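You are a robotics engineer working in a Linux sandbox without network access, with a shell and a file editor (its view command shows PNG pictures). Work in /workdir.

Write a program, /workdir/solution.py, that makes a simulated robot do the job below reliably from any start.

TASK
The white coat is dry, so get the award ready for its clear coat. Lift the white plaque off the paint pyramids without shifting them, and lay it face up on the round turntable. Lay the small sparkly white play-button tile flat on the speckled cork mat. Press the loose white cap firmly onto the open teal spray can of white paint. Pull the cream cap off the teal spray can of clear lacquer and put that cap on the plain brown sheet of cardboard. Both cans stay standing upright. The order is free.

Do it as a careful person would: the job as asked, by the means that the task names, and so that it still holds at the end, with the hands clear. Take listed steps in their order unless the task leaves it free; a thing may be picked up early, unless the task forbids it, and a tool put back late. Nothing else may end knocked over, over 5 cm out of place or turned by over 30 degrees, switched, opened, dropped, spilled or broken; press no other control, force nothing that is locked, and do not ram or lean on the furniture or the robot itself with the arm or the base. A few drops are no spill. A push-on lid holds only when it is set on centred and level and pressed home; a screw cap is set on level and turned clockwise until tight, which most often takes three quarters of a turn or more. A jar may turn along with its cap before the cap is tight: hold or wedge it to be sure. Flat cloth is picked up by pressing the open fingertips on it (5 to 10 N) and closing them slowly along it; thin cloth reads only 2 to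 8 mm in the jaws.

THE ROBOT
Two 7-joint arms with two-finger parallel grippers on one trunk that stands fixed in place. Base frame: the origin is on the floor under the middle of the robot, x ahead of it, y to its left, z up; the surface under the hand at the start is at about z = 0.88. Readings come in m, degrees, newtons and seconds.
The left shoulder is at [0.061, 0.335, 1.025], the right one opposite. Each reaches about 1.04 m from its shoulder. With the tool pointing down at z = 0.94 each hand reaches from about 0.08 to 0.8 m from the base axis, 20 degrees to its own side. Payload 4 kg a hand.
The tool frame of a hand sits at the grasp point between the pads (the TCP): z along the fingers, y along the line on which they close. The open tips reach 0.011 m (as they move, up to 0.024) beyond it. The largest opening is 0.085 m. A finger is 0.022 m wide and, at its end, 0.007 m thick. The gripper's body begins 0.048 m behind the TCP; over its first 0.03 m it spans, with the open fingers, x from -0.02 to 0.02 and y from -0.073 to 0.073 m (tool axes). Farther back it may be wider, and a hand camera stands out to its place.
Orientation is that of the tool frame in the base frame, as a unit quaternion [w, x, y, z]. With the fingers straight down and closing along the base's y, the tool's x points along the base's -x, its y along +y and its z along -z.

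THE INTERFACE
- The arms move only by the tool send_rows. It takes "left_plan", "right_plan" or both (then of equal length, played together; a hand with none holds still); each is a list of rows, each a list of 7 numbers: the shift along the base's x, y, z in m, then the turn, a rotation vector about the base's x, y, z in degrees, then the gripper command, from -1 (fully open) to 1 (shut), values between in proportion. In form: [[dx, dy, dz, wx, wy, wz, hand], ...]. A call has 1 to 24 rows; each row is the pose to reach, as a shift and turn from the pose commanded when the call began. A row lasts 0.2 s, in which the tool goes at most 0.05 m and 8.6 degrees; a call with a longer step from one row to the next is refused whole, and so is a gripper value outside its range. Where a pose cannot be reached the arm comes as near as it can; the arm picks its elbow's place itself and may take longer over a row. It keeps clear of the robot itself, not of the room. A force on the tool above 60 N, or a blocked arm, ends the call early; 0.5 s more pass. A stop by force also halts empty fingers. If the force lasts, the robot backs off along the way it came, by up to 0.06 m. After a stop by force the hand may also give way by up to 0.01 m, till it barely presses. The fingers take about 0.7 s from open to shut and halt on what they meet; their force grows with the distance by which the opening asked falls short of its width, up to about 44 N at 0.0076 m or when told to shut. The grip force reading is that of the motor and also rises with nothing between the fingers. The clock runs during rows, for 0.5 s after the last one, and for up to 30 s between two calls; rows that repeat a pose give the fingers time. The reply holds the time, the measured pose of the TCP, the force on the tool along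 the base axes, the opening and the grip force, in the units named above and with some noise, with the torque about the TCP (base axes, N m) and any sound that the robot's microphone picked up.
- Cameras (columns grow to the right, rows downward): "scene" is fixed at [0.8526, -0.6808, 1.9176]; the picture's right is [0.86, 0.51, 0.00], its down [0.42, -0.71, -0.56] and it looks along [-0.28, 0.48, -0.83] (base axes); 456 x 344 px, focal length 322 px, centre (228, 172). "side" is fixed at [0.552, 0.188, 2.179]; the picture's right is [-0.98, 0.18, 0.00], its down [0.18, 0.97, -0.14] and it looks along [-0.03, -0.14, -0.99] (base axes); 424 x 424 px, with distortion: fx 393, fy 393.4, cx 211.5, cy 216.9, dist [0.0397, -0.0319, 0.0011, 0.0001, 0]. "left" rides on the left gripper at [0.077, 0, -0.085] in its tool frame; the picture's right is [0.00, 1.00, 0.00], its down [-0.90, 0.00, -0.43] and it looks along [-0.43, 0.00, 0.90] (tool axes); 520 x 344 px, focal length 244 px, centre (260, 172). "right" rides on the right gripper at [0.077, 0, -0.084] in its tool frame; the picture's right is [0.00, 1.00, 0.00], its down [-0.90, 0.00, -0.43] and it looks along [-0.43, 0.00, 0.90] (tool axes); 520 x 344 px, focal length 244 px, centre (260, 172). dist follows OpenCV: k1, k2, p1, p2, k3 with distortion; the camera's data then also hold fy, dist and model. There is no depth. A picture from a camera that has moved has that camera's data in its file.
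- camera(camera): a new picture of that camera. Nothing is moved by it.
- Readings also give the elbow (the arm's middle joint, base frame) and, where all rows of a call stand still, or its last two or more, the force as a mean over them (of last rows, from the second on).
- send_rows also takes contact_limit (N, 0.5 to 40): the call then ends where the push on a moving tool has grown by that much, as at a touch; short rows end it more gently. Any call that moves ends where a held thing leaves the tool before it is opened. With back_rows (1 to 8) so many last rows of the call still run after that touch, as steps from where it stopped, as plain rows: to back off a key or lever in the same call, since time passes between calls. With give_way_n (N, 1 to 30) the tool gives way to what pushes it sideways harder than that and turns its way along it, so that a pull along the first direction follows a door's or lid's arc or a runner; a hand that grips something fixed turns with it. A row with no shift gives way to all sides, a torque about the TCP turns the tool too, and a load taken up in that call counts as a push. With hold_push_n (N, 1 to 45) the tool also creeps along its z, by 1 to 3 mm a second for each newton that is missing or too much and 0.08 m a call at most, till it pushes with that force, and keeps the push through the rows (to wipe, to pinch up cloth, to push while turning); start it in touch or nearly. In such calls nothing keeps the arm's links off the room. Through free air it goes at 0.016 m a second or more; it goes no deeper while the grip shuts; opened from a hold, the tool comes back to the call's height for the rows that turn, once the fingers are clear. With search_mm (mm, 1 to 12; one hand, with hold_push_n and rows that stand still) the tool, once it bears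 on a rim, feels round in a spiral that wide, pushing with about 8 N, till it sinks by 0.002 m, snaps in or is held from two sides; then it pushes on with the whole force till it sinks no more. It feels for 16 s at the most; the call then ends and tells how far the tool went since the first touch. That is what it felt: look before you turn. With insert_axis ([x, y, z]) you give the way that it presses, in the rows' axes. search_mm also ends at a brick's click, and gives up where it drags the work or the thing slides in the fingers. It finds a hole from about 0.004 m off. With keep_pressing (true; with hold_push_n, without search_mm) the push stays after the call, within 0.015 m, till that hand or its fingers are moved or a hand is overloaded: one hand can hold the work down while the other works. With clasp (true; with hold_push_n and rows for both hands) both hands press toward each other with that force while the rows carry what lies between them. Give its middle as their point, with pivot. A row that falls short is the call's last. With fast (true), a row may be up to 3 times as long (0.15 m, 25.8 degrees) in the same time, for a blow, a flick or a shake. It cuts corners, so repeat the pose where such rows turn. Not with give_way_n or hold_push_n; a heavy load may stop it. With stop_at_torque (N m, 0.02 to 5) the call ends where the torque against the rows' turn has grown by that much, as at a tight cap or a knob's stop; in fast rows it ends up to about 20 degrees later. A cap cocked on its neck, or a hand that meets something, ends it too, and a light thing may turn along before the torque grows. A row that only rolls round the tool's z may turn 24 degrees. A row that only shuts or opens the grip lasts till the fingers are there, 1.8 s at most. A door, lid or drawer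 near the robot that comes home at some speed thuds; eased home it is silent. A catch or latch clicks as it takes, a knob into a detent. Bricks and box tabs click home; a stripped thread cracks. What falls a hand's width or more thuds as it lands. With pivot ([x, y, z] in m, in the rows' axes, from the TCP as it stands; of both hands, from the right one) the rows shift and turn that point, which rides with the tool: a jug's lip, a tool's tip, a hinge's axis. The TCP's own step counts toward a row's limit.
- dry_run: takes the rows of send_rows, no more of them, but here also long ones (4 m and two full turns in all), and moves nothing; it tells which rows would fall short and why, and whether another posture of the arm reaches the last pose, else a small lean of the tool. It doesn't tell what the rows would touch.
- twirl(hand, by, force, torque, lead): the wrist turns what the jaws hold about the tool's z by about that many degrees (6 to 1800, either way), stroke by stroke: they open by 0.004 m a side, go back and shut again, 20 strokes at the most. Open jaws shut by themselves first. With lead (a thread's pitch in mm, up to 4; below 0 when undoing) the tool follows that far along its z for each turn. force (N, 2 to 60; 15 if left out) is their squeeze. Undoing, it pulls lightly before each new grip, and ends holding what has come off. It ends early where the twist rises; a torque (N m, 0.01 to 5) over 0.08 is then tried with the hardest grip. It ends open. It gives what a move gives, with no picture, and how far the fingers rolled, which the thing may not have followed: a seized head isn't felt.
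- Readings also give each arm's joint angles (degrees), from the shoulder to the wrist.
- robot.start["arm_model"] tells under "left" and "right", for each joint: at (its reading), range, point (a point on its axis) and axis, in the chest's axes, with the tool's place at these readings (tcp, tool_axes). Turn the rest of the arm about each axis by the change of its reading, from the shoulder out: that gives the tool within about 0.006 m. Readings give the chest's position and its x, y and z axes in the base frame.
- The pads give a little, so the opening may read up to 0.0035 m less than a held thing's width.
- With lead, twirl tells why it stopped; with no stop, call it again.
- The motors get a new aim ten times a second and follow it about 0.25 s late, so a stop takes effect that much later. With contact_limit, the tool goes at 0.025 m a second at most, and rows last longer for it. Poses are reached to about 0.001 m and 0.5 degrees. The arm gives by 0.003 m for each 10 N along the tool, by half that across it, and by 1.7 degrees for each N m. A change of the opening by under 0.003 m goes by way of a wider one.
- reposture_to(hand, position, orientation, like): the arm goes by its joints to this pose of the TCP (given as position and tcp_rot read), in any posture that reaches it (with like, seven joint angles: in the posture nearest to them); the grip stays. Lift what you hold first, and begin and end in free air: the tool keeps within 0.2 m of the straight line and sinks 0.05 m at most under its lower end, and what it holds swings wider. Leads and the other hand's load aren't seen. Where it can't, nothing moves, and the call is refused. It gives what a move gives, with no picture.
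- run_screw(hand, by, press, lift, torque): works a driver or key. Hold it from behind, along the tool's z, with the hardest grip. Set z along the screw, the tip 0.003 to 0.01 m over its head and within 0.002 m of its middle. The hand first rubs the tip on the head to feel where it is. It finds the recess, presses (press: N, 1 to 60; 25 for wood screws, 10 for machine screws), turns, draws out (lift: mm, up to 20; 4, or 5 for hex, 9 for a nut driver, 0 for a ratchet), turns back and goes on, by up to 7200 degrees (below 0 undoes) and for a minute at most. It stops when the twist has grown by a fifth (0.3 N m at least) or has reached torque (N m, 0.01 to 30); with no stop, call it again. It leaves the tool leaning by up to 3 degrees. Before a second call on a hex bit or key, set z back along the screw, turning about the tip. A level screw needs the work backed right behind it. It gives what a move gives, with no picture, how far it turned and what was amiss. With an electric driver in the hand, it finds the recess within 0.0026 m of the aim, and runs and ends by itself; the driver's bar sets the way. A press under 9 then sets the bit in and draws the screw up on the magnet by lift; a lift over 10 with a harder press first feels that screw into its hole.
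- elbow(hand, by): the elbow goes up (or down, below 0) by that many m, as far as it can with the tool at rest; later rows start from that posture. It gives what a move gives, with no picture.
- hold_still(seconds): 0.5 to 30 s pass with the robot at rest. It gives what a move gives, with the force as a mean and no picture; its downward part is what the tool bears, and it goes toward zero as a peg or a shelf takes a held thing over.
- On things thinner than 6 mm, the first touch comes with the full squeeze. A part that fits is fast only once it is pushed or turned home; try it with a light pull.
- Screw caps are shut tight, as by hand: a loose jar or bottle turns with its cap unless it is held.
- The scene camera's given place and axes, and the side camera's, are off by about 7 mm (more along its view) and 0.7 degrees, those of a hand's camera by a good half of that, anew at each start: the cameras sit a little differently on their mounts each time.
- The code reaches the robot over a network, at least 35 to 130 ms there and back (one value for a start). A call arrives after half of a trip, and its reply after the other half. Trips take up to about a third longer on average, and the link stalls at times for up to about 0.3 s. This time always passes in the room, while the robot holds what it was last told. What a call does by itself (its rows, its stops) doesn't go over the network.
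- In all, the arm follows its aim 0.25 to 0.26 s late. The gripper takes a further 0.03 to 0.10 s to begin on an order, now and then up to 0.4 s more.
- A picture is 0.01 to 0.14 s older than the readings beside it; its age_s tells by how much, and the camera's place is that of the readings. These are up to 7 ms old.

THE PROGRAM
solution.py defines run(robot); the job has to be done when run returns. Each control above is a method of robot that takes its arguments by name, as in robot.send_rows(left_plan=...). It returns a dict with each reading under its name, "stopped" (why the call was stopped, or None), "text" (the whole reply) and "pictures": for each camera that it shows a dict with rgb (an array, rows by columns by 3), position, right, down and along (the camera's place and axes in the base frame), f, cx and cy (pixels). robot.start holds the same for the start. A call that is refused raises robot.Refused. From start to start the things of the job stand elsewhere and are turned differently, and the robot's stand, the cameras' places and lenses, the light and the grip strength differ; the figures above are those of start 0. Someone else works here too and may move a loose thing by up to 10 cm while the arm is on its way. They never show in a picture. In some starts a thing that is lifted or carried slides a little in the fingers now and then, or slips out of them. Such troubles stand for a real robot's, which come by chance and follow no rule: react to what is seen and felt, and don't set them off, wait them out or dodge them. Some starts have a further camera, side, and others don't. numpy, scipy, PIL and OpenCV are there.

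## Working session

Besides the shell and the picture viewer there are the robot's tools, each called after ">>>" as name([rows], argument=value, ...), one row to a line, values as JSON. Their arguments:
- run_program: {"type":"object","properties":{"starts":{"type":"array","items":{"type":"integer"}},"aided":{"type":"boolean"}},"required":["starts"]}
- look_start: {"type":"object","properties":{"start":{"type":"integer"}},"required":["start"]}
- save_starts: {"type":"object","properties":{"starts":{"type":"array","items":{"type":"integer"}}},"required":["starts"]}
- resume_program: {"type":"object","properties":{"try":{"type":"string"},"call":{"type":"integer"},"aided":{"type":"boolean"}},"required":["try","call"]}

Start 0 reads:
time: 0.0
left_position: [0.3342, 0.1729, 1.2399]
left_tcp_rot: [0.0, 0.0, 1.0, 0.0]
left_force: [-0.3, 0.7, 0.9]
left_wrist_torque: [0.02, 0.01, -0.01]
left_opening: 0.085
left_grasp_force: 0.0
left_joint angles: [15.5, 3.2, -15.5, 67.5, 0.9, 109.4, 149.4]
left_elbow: [0.083, 0.3284, 1.4439]
right_position: [0.3544, -0.1265, 1.172]
right_tcp_rot: [0.0, 0.0, 1.0, 0.0]
right_force: [0.2, 1.0, -0.6]
right_wrist_torque: [0.0, -0.03, 0.0]
right_opening: 0.0851
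right_grasp_force: 0.0
right_joint angles: [27.7, 6.5, -8.0, 76.5, 1.0, 97.0, 144.5]
right_elbow: [0.1033, -0.313, 1.4458]
chest position: [0.0001, -0.0, 1.025]
chest axes: [[1.0, -0.0002, 0.0], [0.0002, 1.0, 0.0], [0.0, 0.0, 1.0]]
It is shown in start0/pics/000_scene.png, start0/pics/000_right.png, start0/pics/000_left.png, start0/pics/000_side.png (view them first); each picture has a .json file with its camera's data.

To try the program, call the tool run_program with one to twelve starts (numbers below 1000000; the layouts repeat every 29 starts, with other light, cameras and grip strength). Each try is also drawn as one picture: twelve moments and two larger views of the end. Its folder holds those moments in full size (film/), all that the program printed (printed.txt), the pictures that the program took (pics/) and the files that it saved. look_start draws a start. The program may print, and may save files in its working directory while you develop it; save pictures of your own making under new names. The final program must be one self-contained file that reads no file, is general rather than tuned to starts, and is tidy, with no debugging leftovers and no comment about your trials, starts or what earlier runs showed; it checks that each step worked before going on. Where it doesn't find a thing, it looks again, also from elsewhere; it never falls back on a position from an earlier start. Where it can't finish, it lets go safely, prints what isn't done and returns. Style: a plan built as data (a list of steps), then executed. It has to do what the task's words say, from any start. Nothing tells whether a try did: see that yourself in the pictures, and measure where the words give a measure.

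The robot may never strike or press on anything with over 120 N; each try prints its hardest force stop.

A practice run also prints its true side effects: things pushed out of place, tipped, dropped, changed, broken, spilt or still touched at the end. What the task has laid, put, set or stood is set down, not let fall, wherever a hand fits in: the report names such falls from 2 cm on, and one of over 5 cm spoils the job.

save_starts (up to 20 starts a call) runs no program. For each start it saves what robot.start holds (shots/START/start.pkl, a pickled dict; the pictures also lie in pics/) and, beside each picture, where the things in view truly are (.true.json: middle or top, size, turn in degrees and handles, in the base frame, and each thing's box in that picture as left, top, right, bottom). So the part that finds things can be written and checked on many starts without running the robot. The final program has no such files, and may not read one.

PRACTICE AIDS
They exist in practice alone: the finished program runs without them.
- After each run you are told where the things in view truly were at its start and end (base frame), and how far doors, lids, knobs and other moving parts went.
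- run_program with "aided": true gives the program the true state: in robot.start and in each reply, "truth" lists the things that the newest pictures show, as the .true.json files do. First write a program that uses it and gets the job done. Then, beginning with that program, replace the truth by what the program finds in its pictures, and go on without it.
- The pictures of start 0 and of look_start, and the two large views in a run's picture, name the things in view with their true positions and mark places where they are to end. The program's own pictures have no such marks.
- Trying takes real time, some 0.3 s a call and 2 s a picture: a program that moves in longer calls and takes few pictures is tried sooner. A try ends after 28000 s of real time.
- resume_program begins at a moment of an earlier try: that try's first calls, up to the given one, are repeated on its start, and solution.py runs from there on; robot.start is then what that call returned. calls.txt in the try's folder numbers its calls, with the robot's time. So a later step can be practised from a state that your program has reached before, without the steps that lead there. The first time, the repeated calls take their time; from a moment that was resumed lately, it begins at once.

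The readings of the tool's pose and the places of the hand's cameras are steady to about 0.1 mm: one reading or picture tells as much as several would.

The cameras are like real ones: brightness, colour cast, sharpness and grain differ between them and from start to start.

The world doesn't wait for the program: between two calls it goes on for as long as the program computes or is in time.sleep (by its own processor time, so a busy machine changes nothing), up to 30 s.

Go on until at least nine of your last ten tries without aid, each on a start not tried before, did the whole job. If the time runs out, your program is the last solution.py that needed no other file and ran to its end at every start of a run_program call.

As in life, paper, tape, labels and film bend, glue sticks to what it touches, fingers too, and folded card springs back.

```bash
cd /workdir; ls -laR . | head -50; for f in start0/pics/*.json; do echo $f; cat $f; echo; done; nproc; free -g; python3 -c "import numpy, scipy, cv2, PIL; print(numpy.__version__, scipy.__version__, cv2.__version__, PIL.__version__)"; python3 --version; pip list 2>/dev/null
```

```text
.:
total 16
drwxr-xr-x  4 agent agent 4096 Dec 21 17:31 .
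drwxr-xr-x 22 root  root  4096 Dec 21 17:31 ..
drwxr-xr-x  2 agent agent 4096 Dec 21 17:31 pics
drwxr-xr-x  3 agent agent 4096 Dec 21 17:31 start0

./pics:
total 8
drwxr-xr-x 2 agent agent 4096 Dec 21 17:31 .
drwxr-xr-x 4 agent agent 4096 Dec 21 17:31 ..

./start0:
total 12
drwxr-xr-x 3 agent agent 4096 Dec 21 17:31 .
drwxr-xr-x 4 agent agent 4096 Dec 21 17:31 ..
drwxr-xr-x 2 agent agent 4096 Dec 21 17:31 pics

./start0/pics:
total 1000
drwxr-xr-x 2 agent agent   4096 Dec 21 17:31 .
drwxr-xr-x 3 agent agent   4096 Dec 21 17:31 ..
-rw-r--r-- 1 agent agent    194 Jan  1  1970 000_left.json
-rw-r--r-- 1 agent agent 242454 Jan  1  1970 000_left.png
-rw-r--r-- 1 agent agent    196 Jan  1  1970 000_right.json
-rw-r--r-- 1 agent agent 245729 Jan  1  1970 000_right.png
-rw-r--r-- 1 agent agent    197 Jan  1  1970 000_scene.json
-rw-r--r-- 1 agent agent 241058 Jan  1  1970 000_scene.png
-rw-r--r-- 1 agent agent    273 Jan  1  1970 000_side.json
-rw-r--r-- 1 agent agent 262828 Jan  1  1970 000_side.png
start0/pics/000_left.json
{"position": [0.2578, 0.1735, 1.3249], "right": [0.001, 1.0, 0.0001], "down": [0.9024, -0.001, 0.4311], "along": [0.4311, -0.0004, -0.9024], "f": 243.9, "cx": 260.0, "cy": 172.0, "age_s": 0.054}
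start0/pics/000_right.json
{"position": [0.2773, -0.1267, 1.2572], "right": [0.0008, 1.0, -0.0006], "down": [0.902, -0.0005, 0.4319], "along": [0.4319, -0.0009, -0.902], "f": 243.9, "cx": 260.0, "cy": 172.0, "age_s": 0.035}
start0/pics/000_scene.json
{"position": [0.8526, -0.6808, 1.9176], "right": [0.8598, 0.5106, 0.0], "down": [0.4245, -0.715, -0.5555], "along": [-0.2836, 0.4776, -0.8315], "f": 321.7, "cx": 228.0, "cy": 172.0, "age_s": 0.024}
start0/pics/000_side.json
{"position": [0.552, 0.188, 2.179], "right": [-0.9829, 0.1843, 0.0], "down": [0.1824, 0.9726, -0.1441], "along": [-0.0266, -0.1417, -0.9896], "f": 393.0, "cx": 211.5, "cy": 216.9, "fy": 393.4, "dist": [0.0397, -0.0319, 0.0011, 0.0001, 0], "model": "radial", "age_s": 0.036}
2
               total        used        free      shared  buff/cache   available
Mem:               3           0           3           0           0           3
Swap:              0           0           0
2.3.5 1.16.1 4.12.0 12.3.0
Python 3.13.15
```

View /workdir/start0/pics/000_scene.png

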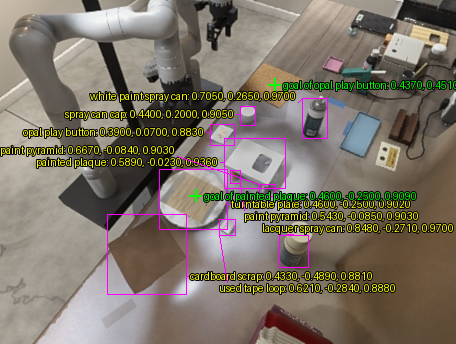

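View /workdir/start0/pics/000_right.png

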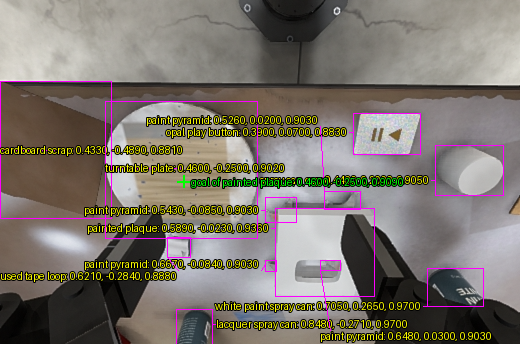

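View /workdir/start0/pics/000_left.png

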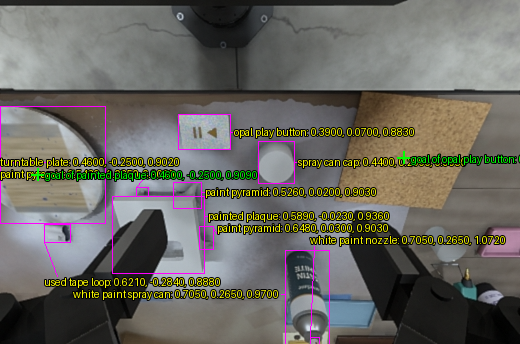

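View /workdir/start0/pics/000_side.png

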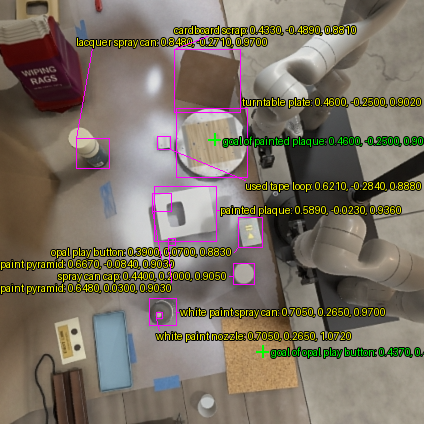

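>>> save_starts(starts=[0,1,2,3,4,5,6,7,8,9,10,11,12,13,14,15,16,17,18,19])

```text
shots/0: start.pkl, pics/000_scene.true.json, pics/000_right.true.json, pics/000_left.true.json, pics/000_side.true.json
shots/1: start.pkl, pics/000_scene.true.json, pics/000_right.true.json, pics/000_left.true.json, pics/000_side.true.json
shots/2: start.pkl, pics/000_scene.true.json, pics/000_right.true.json, pics/000_left.true.json, pics/000_side.true.json
shots/3: start.pkl, pics/000_scene.true.json, pics/000_right.true.json, pics/000_left.true.json, pics/000_side.true.json
shots/4: start.pkl, pics/000_scene.true.json, pics/000_right.true.json, pics/000_left.true.json, pics/000_side.true.json
shots/5: start.pkl, pics/000_scene.true.json, pics/000_right.true.json, pics/000_left.true.json, pics/000_side.true.json
shots/6: start.pkl, pics/000_scene.true.json, pics/000_right.true.json, pics/000_left.true.json, pics/000_side.true.json
shots/7: start.pkl, pics/000_scene.true.json, pics/000_right.true.json, pics/000_left.true.json, pics/000_side.true.json
shots/8: start.pkl, pics/000_scene.true.json, pics/000_right.true.json, pics/000_left.true.json, pics/000_side.true.json
shots/9: start.pkl, pics/000_scene.true.json, pics/000_right.true.json, pics/000_left.true.json, pics/000_side.true.json
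shots/10: start.pkl, pics/000_scene.true.json, pics/000_right.true.json, pics/000_left.true.json, pics/000_side.true.json
shots/11: start.pkl, pics/000_scene.true.json, pics/000_right.true.json, pics/000_left.true.json, pics/000_side.true.json
shots/12: start.pkl, pics/000_scene.true.json, pics/000_right.true.json, pics/000_left.true.json, pics/000_side.true.json
shots/13: start.pkl, pics/000_scene.true.json, pics/000_right.true.json, pics/000_left.true.json, pics/000_side.true.json
shots/14: start.pkl, pics/000_scene.true.json, pics/000_right.true.json, pics/000_left.true.json, pics/000_side.true.json
shots/15: start.pkl, pics/000_scene.true.json, pics/000_right.true.json, pics/000_left.true.json, pics/000_side.true.json
shots/16: start.pkl, pics/000_scene.true.json, pics/000_right.true.json, pics/000_left.true.json, pics/000_side.true.json
shots/17: start.pkl, pics/000_scene.true.json, pics/000_right.true.json, pics/000_left.true.json, pics/000_side.true.json
shots/18: start.pkl, pics/000_scene.true.json, pics/000_right.true.json, pics/000_left.true.json, pics/000_side.true.json
shots/19: start.pkl, pics/000_scene.true.json, pics/000_right.true.json, pics/000_left.true.json, pics/000_side.true.json
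```

>>> save_starts(starts=[20,21,22,23,24,25,26,27,28,29,30,31,32,33,34,35,36,37,38,39])

```text
shots/20: start.pkl, pics/000_scene.true.json, pics/000_right.true.json, pics/000_left.true.json, pics/000_side.true.json
shots/21: start.pkl, pics/000_scene.true.json, pics/000_right.true.json, pics/000_left.true.json, pics/000_side.true.json
shots/22: start.pkl, pics/000_scene.true.json, pics/000_right.true.json, pics/000_left.true.json, pics/000_side.true.json
shots/23: start.pkl, pics/000_scene.true.json, pics/000_right.true.json, pics/000_left.true.json, pics/000_side.true.json
shots/24: start.pkl, pics/000_scene.true.json, pics/000_right.true.json, pics/000_left.true.json, pics/000_side.true.json
shots/25: start.pkl, pics/000_scene.true.json, pics/000_right.true.json, pics/000_left.true.json, pics/000_side.true.json
shots/26: start.pkl, pics/000_scene.true.json, pics/000_right.true.json, pics/000_left.true.json, pics/000_side.true.json
shots/27: start.pkl, pics/000_scene.true.json, pics/000_right.true.json, pics/000_left.true.json, pics/000_side.true.json
shots/28: start.pkl, pics/000_scene.true.json, pics/000_right.true.json, pics/000_left.true.json, pics/000_side.true.json
shots/29: start.pkl, pics/000_scene.true.json, pics/000_right.true.json, pics/000_left.true.json, pics/000_side.true.json
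shots/30: start.pkl, pics/000_scene.true.json, pics/000_right.true.json, pics/000_left.true.json, pics/000_side.true.json
shots/31: start.pkl, pics/000_scene.true.json, pics/000_right.true.json, pics/000_left.true.json, pics/000_side.true.json
shots/32: start.pkl, pics/000_scene.true.json, pics/000_right.true.json, pics/000_left.true.json, pics/000_side.true.json
shots/33: start.pkl, pics/000_scene.true.json, pics/000_right.true.json, pics/000_left.true.json, pics/000_side.true.json
shots/34: start.pkl, pics/000_scene.true.json, pics/000_right.true.json, pics/000_left.true.json, pics/000_side.true.json
shots/35: start.pkl, pics/000_scene.true.json, pics/000_right.true.json, pics/000_left.true.json, pics/000_side.true.json
shots/36: start.pkl, pics/000_scene.true.json, pics/000_right.true.json, pics/000_left.true.json, pics/000_side.true.json
shots/37: start.pkl, pics/000_scene.true.json, pics/000_right.true.json, pics/000_left.true.json, pics/000_side.true.json
shots/38: start.pkl, pics/000_scene.true.json, pics/000_right.true.json, pics/000_left.true.json, pics/000_side.true.json
shots/39: start.pkl, pics/000_scene.true.json, pics/000_right.true.json, pics/000_left.true.json, pics/000_side.true.json
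```

```bash
cd /workdir; ls shots/0 shots/0/pics; cat shots/0/pics/000_scene.true.json; echo; python3 -c "
import pickle
s=pickle.load(open('shots/0/start.pkl','rb'))
for k,v in s.items():
    if k=='pictures':
        for c,p in v.items(): print(c,{a:(b if a!='rgb' else b.shape) for a,b in p.items()})
    else: print(k,repr(v))
"
```

```text
shots/0:
pics
start.pkl

shots/0/pics:
000_left.json
000_left.png
000_left.true.json
000_right.json
000_right.png
000_right.true.json
000_scene.json
000_scene.png
000_scene.true.json
000_side.json
000_side.png
000_side.true.json
{"time_s": 0.0, "things": [{"name": "painted plaque", "centre": [0.589, -0.023, 0.936], "size": [0.146, 0.178, 0.019], "yaw": -90.0, "tilt": 0, "foot_top_z": [0.927, 0.946], "box": [224, 138, 285, 188]}, {"name": "turntable", "top": [0.46, -0.25, 0.909], "size": [0.17, 0.17], "yaw": -90.0}, {"name": "opal play button", "centre": [0.39, 0.07, 0.883], "size": [0.09, 0.065, 0.006], "yaw": -90.0, "tilt": 0, "foot_top_z": [0.88, 0.886], "box": [210, 124, 234, 145]}, {"name": "cork mat", "top": [0.437, 0.451, 0.885], "size": [0.22, 0.21], "yaw": 84.0}, {"name": "white paint spray can", "centre": [0.705, 0.265, 0.97], "size": [0.066, 0.066, 0.181], "yaw": -105.0, "tilt": 0, "foot_top_z": [0.88, 1.061], "box": [302, 98, 327, 138]}, {"name": "lacquer spray can", "centre": [0.848, -0.271, 0.97], "size": [0.066, 0.066, 0.181], "yaw": 62.0, "tilt": 0, "foot_top_z": [0.88, 1.061], "box": [279, 235, 308, 267]}, {"name": "cardboard scrap", "centre": [0.433, -0.489, 0.881], "size": [0.208, 0.2, 0.001], "yaw": 158.0, "tilt": 0, "foot_top_z": [0.88, 0.881], "box": [107, 214, 186, 294]}, {"name": "turntable plate", "centre": [0.46, -0.25, 0.902], "handles": [[0.34, -0.25, 0.903]], "moves": "turns", "axis": [0.0, 0.0, 1.0], "pivot":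 [0.46, -0.25, 0.9], "now": 0.0, "shut_open": [0.0, 360.0], "box": [159, 169, 227, 229]}, {"name": "paint pyramid", "centre": [0.543, -0.085, 0.903], "size": [0.06, 0.063, 0.047], "yaw": -79.0, "tilt": 0, "foot_top_z": [0.88, 0.927], "box": [230, 170, 240, 183]}, {"name": "spray can cap", "centre": [0.44, 0.2, 0.905], "size": [0.063, 0.063, 0.05], "yaw": -90.0, "tilt": 0, "foot_top_z": [0.88, 0.93], "box": [240, 106, 255, 125]}, {"name": "paint pyramid", "centre": [0.526, 0.02, 0.903], "size": [0.06, 0.063, 0.047], "yaw": -91.0, "tilt": 0, "foot_top_z": [0.88, 0.927]}, {"name": "paint pyramid", "centre": [0.667, -0.084, 0.903], "size": [0.06, 0.063, 0.047], "yaw": -82.0, "tilt": 0, "foot_top_z": [0.88, 0.927], "box": [259, 184, 275, 196]}, {"name": "white paint nozzle", "centre": [0.705, 0.265, 1.072], "handles": [[0.705, 0.265, 1.078]], "moves": "slides", "axis": [0.0, 0.0, -1.0], "now": -0.0, "shut_open": [0.0, 0.003]}, {"name": "used tape loop", "centre": [0.621, -0.284, 0.888], "size": [0.04, 0.042, 0.016], "yaw": -95.0, "tilt": 0, "foot_top_z": [0.88, 0.896], "box": [219, 219, 235, 235]}, {"name": "paint pyramid", "centre": [0.648, 0.03, 0.903], "size": [0.06, 0.063, 0.047], "yaw": -52.0, "tilt": 0, "foot_top_z": [0.88, 0.927]}]}
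stopped None
text 'time: 0.0\nleft_position: [0.3342, 0.1729, 1.2399]\nleft_tcp_rot: [0.0, 0.0, 1.0, 0.0]\nleft_force: [-0.3, 0.7, 0.9]\nleft_wrist_torque: [0.02, 0.01, -0.01]\nleft_opening: 0.085\nleft_grasp_force: 0.0\nleft_joint angles: [15.5, 3.2, -15.5, 67.5, 0.9, 109.4, 149.4]\nleft_elbow: [0.083, 0.3284, 1.4439]\nright_position: [0.3544, -0.1265, 1.172]\nright_tcp_rot: [0.0, 0.0, 1.0, 0.0]\nright_force: [0.2, 1.0, -0.6]\nright_wrist_torque: [0.0, -0.03, 0.0]\nright_opening: 0.0851\nright_grasp_force: 0.0\nright_joint angles: [27.7, 6.5, -8.0, 76.5, 1.0, 97.0, 144.5]\nright_elbow: [0.1033, -0.313, 1.4458]\nchest position: [0.0001, -0.0, 1.025]\nchest axes: [[1.0, -0.0002, 0.0], [0.0002, 1.0, 0.0], [0.0, 0.0, 1.0]]'
time 0.0
left_position [0.3342, 0.1729, 1.2399]
left_tcp_rot [0.0, 0.0, 1.0, 0.0]
left_force [-0.3, 0.7, 0.9]
left_wrist_torque [0.02, 0.01, -0.01]
left_opening 0.085
left_grasp_force 0.0
left_joint angles [15.5, 3.2, -15.5, 67.5, 0.9, 109.4, 149.4]
left_elbow [0.083, 0.3284, 1.4439]
right_position [0.3544, -0.1265, 1.172]
right_tcp_rot [0.0, 0.0, 1.0, 0.0]
right_force [0.2, 1.0, -0.6]
right_wrist_torque [0.0, -0.03, 0.0]
right_opening 0.0851
right_grasp_force 0.0
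right_joint angles [27.7, 6.5, -8.0, 76.5, 1.0, 97.0, 144.5]
right_elbow [0.1033, -0.313, 1.4458]
chest position [0.0001, -0.0, 1.025]
chest axes [[1.0, -0.0002, 0.0], [0.0002, 1.0, 0.0], [0.0, 0.0, 1.0]]
scene {'position': array([ 0.8526, -0.6808,  1.9176]), 'right': array([0.8598, 0.5106, 0.    ]), 'down': array([ 0.4245, -0.715 , -0.5555]), 'along': array([-0.2836,  0.4776, -0.8315]), 'f': 321.7, 'cx': 228.0, 'cy': 172.0, 'age_s': 0.024, 'rgb': (344, 456, 3)}
right {'position': array([ 0.2773, -0.1267,  1.2572]), 'right': array([ 8.e-04,  1.e+00, -6.e-04]), 'down': array([ 9.020e-01, -5.000e-04,  4.319e-01]), 'along': array([ 4.319e-01, -9.000e-04, -9.020e-01]), 'f': 243.9, 'cx': 260.0, 'cy': 172.0, 'age_s': 0.035, 'rgb': (344, 520, 3)}
left {'position': array([0.2578, 0.1735, 1.3249]), 'right': array([1.e-03, 1.e+00, 1.e-04]), 'down': array([ 0.9024, -0.001 ,  0.4311]), 'along': array([ 4.311e-01, -4.000e-04, -9.024e-01]), 'f': 243.9, 'cx': 260.0, 'cy': 172.0, 'age_s': 0.054, 'rgb': (344, 520, 3)}
side {'position': array([0.552, 0.188, 2.179]), 'right': array([-0.9829,  0.1843,  0.    ]), 'down': array([ 0.1824,  0.9726, -0.1441]), 'along': array([-0.0266, -0.1417, -0.9896]), 'f': 393.0, 'cx': 211.5, 'cy': 216.9, 'fy': 393.4, 'dist': array([ 0.0397, -0.0319,  0.0011,  0.0001,  0.    ]), 'model': 'radial', 'age_s': 0.036, 'rgb': (424, 424, 3)}
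arm_model {'left': {'at': [15.46, 3.2, -15.5, 67.5, 0.91, 109.41, 149.38], 'range': [[-175.0, 175.0], [-126.0, 126.0], [-175.0, 175.0], [2.0, 145.0], [-175.0, 175.0], [-117.0, 117.0], [-175.0, 175.0]], 'point': [[0.06, 0.33, -0.1284], [0.0614, 0.3352, 0.0], [0.0745, 0.3382, 0.2101], [0.0825, 0.3296, 0.4202], [0.2484, 0.2239, 0.4896], [0.3343, 0.1729, 0.5248], [0.3342, 0.1727, 0.3573]], 'axis': [[0.0, 0.0, -1.0], [0.2666, 0.9638, 0.0], [0.0539, -0.0149, 0.9984], [0.514, 0.8576, -0.0149], [0.8115, -0.4806, 0.3324], [0.5096, 0.8604, 0.0], [0.0001, 0.0, -1.0]], 'slides': [False, False, False, False, False, False, False], 'tcp': [0.3342, 0.1727, 0.2153], 'tool_axes': [[-1.0, 0.0002, -0.0001], [0.0002, 1.0, 0.0], [0.0001, 0.0, -1.0]]}, 'right': {'at': [27.69, 6.53, -8.01, 76.49, 0.97, 97.03, 144.46], 'range': [[-175.0, 175.0], [-126.0, 126.0], [-175.0, 175.0], [2.0, 145.0], [-175.0, 175.0], [-117.0, 117.0], [-175.0, 175.0]], 'point': [[0.06, -0.33, -0.1284], [0.0625, -0.3348, 0.0], [0.0866, -0.3293, 0.209], [0.1041, -0.313, 0.4181], [0.2687, -0.1876, 0.4438], [0.3542, -0.1263, 0.4568], [0.3542, -0.1263, 0.2893]], 'axis': [[0.0, 0.0, 1.0], [-0.4647, 0.8855, 0.0], [-0.1007, -0.0528, -0.9935], [-0.5828, 0.8125, 0.0158], [-0.8076, -0.5769, -0.1226], [-0.5812, 0.8138, -0.001], [-0.0008, 0.0007, 1.0]], 'slides': [False, False, False, False, False, False, False], 'tcp': [0.3543, -0.1264, 0.1473], 'tool_axes': [[-1.0, 0.0001, -0.0008], [0.0001, 1.0, -0.0007], [0.0008, -0.0007, -1.0]]}}
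```

```bash
cd /workdir; mkdir -p dev; cat > dev/common.py <<'E'
import json,pickle,numpy as np,glob,os
def load(n):
    s=pickle.load(open(f'/workdir/shots/{n}/start.pkl','rb'))
    T={}
    for f in sorted(glob.glob(f'/workdir/shots/{n}/pics/*.true.json')):
        for t in json.load(open(f))['things']:
            k=t['name']
            if k=='paint pyramid':
                T.setdefault(k,{})[tuple(t['centre'])]=t
            else: T[k]=t
    return s,T
E
cd dev; python3 -c "
from common import *
names=set()
for n in range(40):
    s,T=load(n)
    names|=set(T)
    print(n,list(s['pictures']),s['left_position'],s['right_position'],s['chest position'], s['left_tcp_rot'],s['right_tcp_rot'])
    for k,t in T.items():
        if k=='paint pyramid': print('    pyr',[(c,p['yaw']) for c,p in t.items()])
        else: print('   ',k,t.get('centre',t.get('top')),t.get('size'),t.get('yaw'),t.get('tilt'))
print(names)
" > all.txt; head -100 all.txt; tail -1 all.txt
```

```text
0 ['scene', 'right', 'left', 'side'] [0.3342, 0.1729, 1.2399] [0.3544, -0.1265, 1.172] [0.0001, -0.0, 1.025] [0.0, 0.0, 1.0, 0.0] [0.0, 0.0, 1.0, 0.0]
    painted plaque [0.589, -0.023, 0.936] [0.146, 0.178, 0.019] -90.0 0
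    turntable [0.46, -0.25, 0.909] [0.17, 0.17] -90.0 None
    opal play button [0.39, 0.07, 0.883] [0.09, 0.065, 0.006] -90.0 0
    cork mat [0.437, 0.451, 0.885] [0.22, 0.21] 84.0 None
    white paint spray can [0.705, 0.265, 0.97] [0.066, 0.066, 0.181] -105.0 0
    lacquer spray can [0.848, -0.271, 0.97] [0.066, 0.066, 0.181] 62.0 0
    cardboard scrap [0.433, -0.489, 0.881] [0.208, 0.2, 0.001] 158.0 0
    turntable plate [0.46, -0.25, 0.902] None None None
    pyr [((0.543, -0.085, 0.903), -79.0), ((0.526, 0.02, 0.903), -91.0), ((0.667, -0.084, 0.903), -82.0), ((0.648, 0.03, 0.903), -52.0)]
    spray can cap [0.44, 0.2, 0.905] [0.063, 0.063, 0.05] -90.0 0
    white paint nozzle [0.705, 0.265, 1.072] None None None
    used tape loop [0.621, -0.284, 0.888] [0.04, 0.042, 0.016] -95.0 0
1 ['scene', 'right', 'left', 'side'] [0.3197, 0.1983, 1.194] [0.3691, -0.0726, 1.1719] [-0.0, -0.0001, 1.0248] [0.0, 0.0, 1.0, 0.0] [0.0, 0.0, 1.0, 0.0]
    painted plaque [0.539, 0.027, 0.936] [0.146, 0.178, 0.019] -90.0 0
    turntable [0.41, -0.2, 0.909] [0.17, 0.17] -90.0 None
    opal play button [0.374, 0.151, 0.883] [0.09, 0.065, 0.006] 101.0 0
    cork mat [0.411, 0.504, 0.885] [0.22, 0.21] 0.0 None
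    white paint spray can [0.618, 0.269, 0.97] [0.066, 0.066, 0.181] -99.0 0
    lacquer spray can [0.668, -0.277, 0.97] [0.066, 0.066, 0.181] -1.0 0
    cardboard scrap [0.489, -0.617, 0.881] [0.208, 0.2, 0.001] -70.0 0
    spray can cap [0.668, -0.277, 1.061] [0.063, 0.063, 0.05] -1.0 0
    turntable plate [0.41, -0.2, 0.902] None None None
    pyr [((0.493, -0.035, 0.903), -79.0), ((0.476, 0.07, 0.903), -91.0), ((0.617, -0.034, 0.903), -82.0), ((0.598, 0.08, 0.903), -52.0)]
    white paint nozzle [0.618, 0.269, 1.072] None None None
    used tape loop [0.571, -0.234, 0.888] [0.04, 0.042, 0.016] -95.0 0
2 ['scene', 'right', 'left', 'side'] [0.357, 0.1181, 1.1719] [0.4049, -0.2177, 1.1726] [0.0, 0.0002, 1.0247] [0.0, 0.0, 1.0, 0.0] [0.001, 0.0, 1.0, 0.001]
    painted plaque [0.539, -0.023, 0.936] [0.146, 0.178, 0.019] -90.0 0
    turntable [0.41, -0.25, 0.909] [0.17, 0.17] -90.0 None
    opal play button [0.361, 0.097, 0.883] [0.09, 0.065, 0.006] 7.0 0
    cork mat [0.499, 0.366, 0.882] [0.23, 0.22, 0.005] -87.0 0
    white paint spray can [0.751, 0.115, 0.97] [0.066, 0.066, 0.181] 95.0 0
    lacquer spray can [0.794, -0.326, 0.97] [0.066, 0.066, 0.181] 172.0 0
    cardboard scrap [0.435, -0.563, 0.881] [0.208, 0.2, 0.001] 114.0 0
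    turntable plate [0.41, -0.25, 0.902] None None None
    spray can cap [0.39, 0.2, 0.905] [0.063, 0.063, 0.05] -90.0 0
    pyr [((0.476, 0.02, 0.903), -91.0), ((0.493, -0.085, 0.903), -79.0), ((0.598, 0.03, 0.903), -52.0), ((0.617, -0.084, 0.903), -82.0)]
    used tape loop [0.571, -0.283, 0.888] [0.04, 0.042, 0.016] -95.0 0
    white paint nozzle [0.751, 0.115, 1.072] None None None
3 ['scene', 'right', 'left', 'side'] [0.388, 0.2469, 1.1722] [0.3661, -0.0864, 1.2064] [0.0001, 0.0001, 1.0246] [0.0, 0.0, 1.0, 0.0] [0.0, 0.0, 1.0, 0.0]
    painted plaque [0.539, -0.023, 0.936] [0.146, 0.178, 0.019] -90.0 0
    turntable [0.41, -0.25, 0.909] [0.17, 0.17] -90.0 None
    opal play button [0.524, 0.139, 0.883] [0.09, 0.065, 0.006] 6.0 0
    cork mat [0.407, 0.429, 0.882] [0.23, 0.22, 0.005] -84.0 0
    white paint spray can [0.624, 0.298, 0.97] [0.066, 0.066, 0.181] 25.0 0
    lacquer spray can [0.762, -0.325, 0.97] [0.066, 0.066, 0.181] 71.0 0
    cardboard scrap [0.511, -0.533, 0.881] [0.208, 0.2, 0.001] 15.0 0
    white paint nozzle [0.624, 0.298, 1.072] None None None
    spray can cap [0.39, 0.2, 0.905] [0.063, 0.063, 0.05] -90.0 0
    pyr [((0.493, -0.085, 0.903), -79.0), ((0.476, 0.02, 0.903), -91.0), ((0.617, -0.084, 0.903), -82.0), ((0.598, 0.03, 0.903), -52.0)]
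    turntable plate [0.41, -0.25, 0.902] None None None
    used tape loop [0.571, -0.284, 0.888] [0.04, 0.042, 0.016] -95.0 0
4 ['scene', 'right', 'left', 'side'] [0.3253, 0.1889, 1.2347] [0.3663, -0.0858, 1.172] [-0.0001, -0.0002, 1.0248] [0.0, 0.0, 1.0, 0.0] [0.0, 0.0, 1.0, 0.0]
    painted plaque [0.489, -0.023, 0.936] [0.146, 0.178, 0.019] -90.0 0
    turntable [0.36, -0.25, 0.909] [0.17, 0.17] -90.0 None
    opal play button [0.256, 0.071, 0.883] [0.09, 0.065, 0.006] 6.0 0
    cork mat [0.335, 0.466, 0.885] [0.22, 0.21] 179.0 None
    white paint spray can [0.521, 0.37, 0.97] [0.066, 0.066, 0.181] -6.0 0
    lacquer spray can [0.524, -0.46, 0.97] [0.066, 0.066, 0.181] 41.0 0
    cardboard scrap [0.363, -0.486, 0.881] [0.208, 0.2, 0.001] -90.0 0
    pyr [((0.443, -0.085, 0.903), -79.0), ((0.426, 0.02, 0.903), -91.0), ((0.567, -0.084, 0.903), -82.0), ((0.548, 0.03, 0.903), -52.0)]
    white paint nozzle [0.521, 0.37, 1.072] None None None
    turntable plate [0.36, -0.25, 0.902] None None None
    spray can cap [0.524, -0.46, 1.061] [0.063, 0.063, 0.05] 41.0 0
    used tape loop [0.521, -0.284, 0.888] [0.04, 0.042, 0.016] -95.0 0
5 ['scene', 'right', 'left', 'side'] [0.3954, 0.2349, 1.1721] [0.3667, -0.0832, 1.172] [-0.0001, -0.0, 1.0247] [0.0, 0.0, 1.0, 0.0] [0.0, 0.0, 1.0, 0.0]
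    painted plaque [0.589, -0.023, 0.936] [0.146, 0.178, 0.019] -90.0 0
    turntable [0.46, -0.25, 0.909] [0.17, 0.17] -90.0 None
    opal play button [0.415, 0.094, 0.883] [0.09, 0.065, 0.006] -166.0 0
    cork mat [0.502, 0.391, 0.882] [0.23, 0.22, 0.005] 83.0 0
    white paint spray can [0.714, 0.286, 0.97] [0.066, 0.066, 0.181] -20.0 0
    lacquer spray can [0.707, -0.197, 0.97] [0.066, 0.066, 0.181] 76.0 0
    cardboard scrap [0.404, -0.549, 0.881] [0.208, 0.2, 0.001] 0.0 0
    spray can cap [0.707, -0.197, 1.061] [0.063, 0.063, 0.05] 76.0 0
    pyr [((0.543, -0.085, 0.903), -79.0), ((0.526, 0.02, 0.903), -91.0), ((0.667, -0.084, 0.903), -82.0), ((0.648, 0.03, 0.903), -52.0)]
    turntable plate [0.46, -0.25, 0.902] None None None
    white paint nozzle [0.714, 0.286, 1.072] None None None
6 ['scene', 'right', 'left', 'side'] [0.3366, 0.1678, 1.1719] [0.3504, -0.1369, 1.1721] [0.0001, -0.0001, 1.0247] [0.0, 0.0, 1.0, 0.0] [0.0, 0.0, 1.0, 0.0]
    painted plaque [0.539, -0.023, 0.936] [0.146, 0.178, 0.019] -90.0 0
    turntable [0.41, -0.25, 0.909] [0.17, 0.17] -90.0 None
    opal play button [0.327, 0.074, 0.883] [0.09, 0.065, 0.006] 89.0 0
    cork mat [0.382, 0.48, 0.885] [0.22, 0.21] -109.0 None
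    white paint spray can [0.509, 0.218, 0.97] [0.066, 0.066, 0.181] 86.0 0
    lacquer spray can [0.741, -0.218, 0.97] [0.066, 0.066, 0.181] -177.0 0
    cardboard scrap [0.439, -0.612, 0.881] [0.208, 0.2, 0.001] -58.0 0
    white paint nozzle [0.509, 0.218, 1.072] None None None
    spray can cap [0.741, -0.218, 1.061] [0.063, 0.063, 0.05] -177.0 0
    turntable plate [0.41, -0.25, 0.902] None None None
    pyr [((0.493, -0.085, 0.903), -79.0), ((0.476, 0.02, 0.903), -91.0), ((0.617, -0.084, 0.903), -82.0), ((0.598, 0.03, 0.903), -52.0)]
    used tape loop [0.571, -0.284, 0.888] [0.04, 0.042, 0.016] -95.0 0
7 ['scene', 'right', 'left', 'side'] [0.3195, 0.1986, 1.193] [0.3608, -0.1065, 1.172] [-0.0, 0.0003, 1.0246] [0.0, 0.0, 1.0, 0.0] [0.0, 0.0, 1.0, 0.0]
    painted plaque [0.439, 0.077, 0.936] [0.146, 0.178, 0.019] -90.0 0
    turntable [0.31, -0.15, 0.909] [0.17, 0.17] -90.0 None
    opal play button [0.218, 0.197, 0.883] [0.09, 0.065, 0.006] 109.0 0
    cork mat [0.28, 0.533, 0.885] [0.22, 0.21] 115.0 None
    white paint spray can [0.629, 0.357, 0.97] [0.066, 0.066, 0.181] 108.0 0
    lacquer spray can [0.502, -0.479, 0.97] [0.066, 0.066, 0.181] 161.0 0
    cardboard scrap [0.306, -0.467, 0.881] [0.208, 0.2, 0.001] 98.0 0
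    turntable plate [0.31, -0.15, 0.902] None None None
    pyr [((0.393, 0.015, 0.903), -79.0), ((0.376, 0.12, 0.903), -91.0), ((0.517, 0.016, 0.903), -82.0), ((0.498, 0.13, 0.903), -52.0)]
{'cardboard scrap', 'cork mat', 'white paint nozzle', 'turntable', 'used tape loop', 'lacquer spray can', 'painted plaque', 'paint pyramid', 'spray can cap', 'opal play button', 'white paint spray can', 'turntable plate'}
```

```bash
cd /workdir/dev; python3 -c "
from common import *
import cv2
for cam in ['scene']:
  for b in range(0,36,12):
    ims=[]
    for n in range(b,b+12):
        s,T=load(n)
        im=np.zeros((344,456,3),np.uint8); r=s['pictures'][cam]['rgb']; print(n,r.shape,s['pictures'][cam]['position'],s['pictures'][cam]['f'],s['pictures'][cam].get('dist'))
        r=cv2.resize(r,(456,344)); im=r.copy()
        cv2.putText(im,str(n),(5,20),0,0.7,(255,255,0),2); ims.append(im)
    m=np.vstack([np.hstack(ims[i:i+4]) for i in range(0,12,4)])
    cv2.imwrite(f'm_{cam}_{b}.png',m[...,::-1])
"
```

```text
0 (344, 456, 3) [ 0.8526 -0.6808  1.9176] 321.7 None
1 (344, 456, 3) [0.8595 0.5526 1.999 ] 435.7 None
2 (344, 456, 3) [0.7611 0.5226 1.9167] 407.6 None
3 (344, 456, 3) [ 1.0089 -0.6556  1.8499] 319.6 None
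4 (344, 456, 3) [ 0.9383 -0.4604  1.832 ] 352.5 None
5 (344, 456, 3) [0.9138 0.649  1.743 ] 472.6 None
6 (344, 456, 3) [1.0038 1.1348 1.849 ] 472.6 None
7 (344, 456, 3) [ 0.9405 -0.6424  1.7457] 366.7 None
8 (344, 456, 3) [1.028  0.6912 1.8797] 354.6 None
9 (344, 456, 3) [ 0.6543 -1.3011  1.8846] 398.3 None
10 (344, 456, 3) [ 0.863  -0.5502  1.9321] 303.9 None
11 (344, 456, 3) [ 1.0278 -0.3375  1.9734] 353.5 None
12 (344, 456, 3) [1.1273 0.6712 2.2653] 472.6 None
13 (344, 456, 3) [ 0.7087 -0.6515  1.9961] 300.1 None
14 (344, 456, 3) [ 0.7718 -1.0162  1.7993] 264.9 None
15 (344, 456, 3) [0.6222 0.6463 1.8992] 361.2 None
16 (344, 456, 3) [0.7142 1.1466 2.0533] 459.6 None
17 (344, 456, 3) [ 0.9546 -0.1057  2.0258] 374.5 None
18 (344, 456, 3) [ 0.9814 -0.8659  1.677 ] 354.3 None
19 (344, 456, 3) [0.6422 0.5633 1.9583] 334.9 None
20 (344, 456, 3) [0.4202 0.7765 1.8105] 310.2 None
21 (344, 456, 3) [0.7567 0.7351 1.9459] 396.7 None
22 (344, 456, 3) [0.8908 0.9952 2.1516] 472.6 None
23 (344, 456, 3) [ 0.9275 -0.4903  1.9764] 355.2 None
24 (344, 456, 3) [0.7698 0.5537 2.0899] 380.9 None
25 (344, 456, 3) [ 0.8497 -1.1394  2.0118] 412.0 None
26 (344, 456, 3) [ 1.1051 -0.7584  1.7881] 341.3 None
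27 (344, 456, 3) [ 0.3558 -0.9184  1.7477] 294.9 None
28 (344, 456, 3) [0.8234 0.6479 1.8762] 397.3 None
29 (344, 456, 3) [0.6531 0.7695 1.8515] 361.1 None
30 (344, 456, 3) [0.7882 0.8561 1.7315] 409.4 None
31 (344, 456, 3) [1.0033 0.6119 1.6904] 414.2 None
32 (344, 456, 3) [1.0653 0.4494 1.8783] 388.1 None
33 (344, 456, 3) [0.9598 0.1863 1.9288] 361.6 None
34 (344, 456, 3) [ 0.9327 -0.7758  1.7376] 328.9 None
35 (344, 456, 3) [ 0.9944 -0.6085  1.9801] 341.5 None
```

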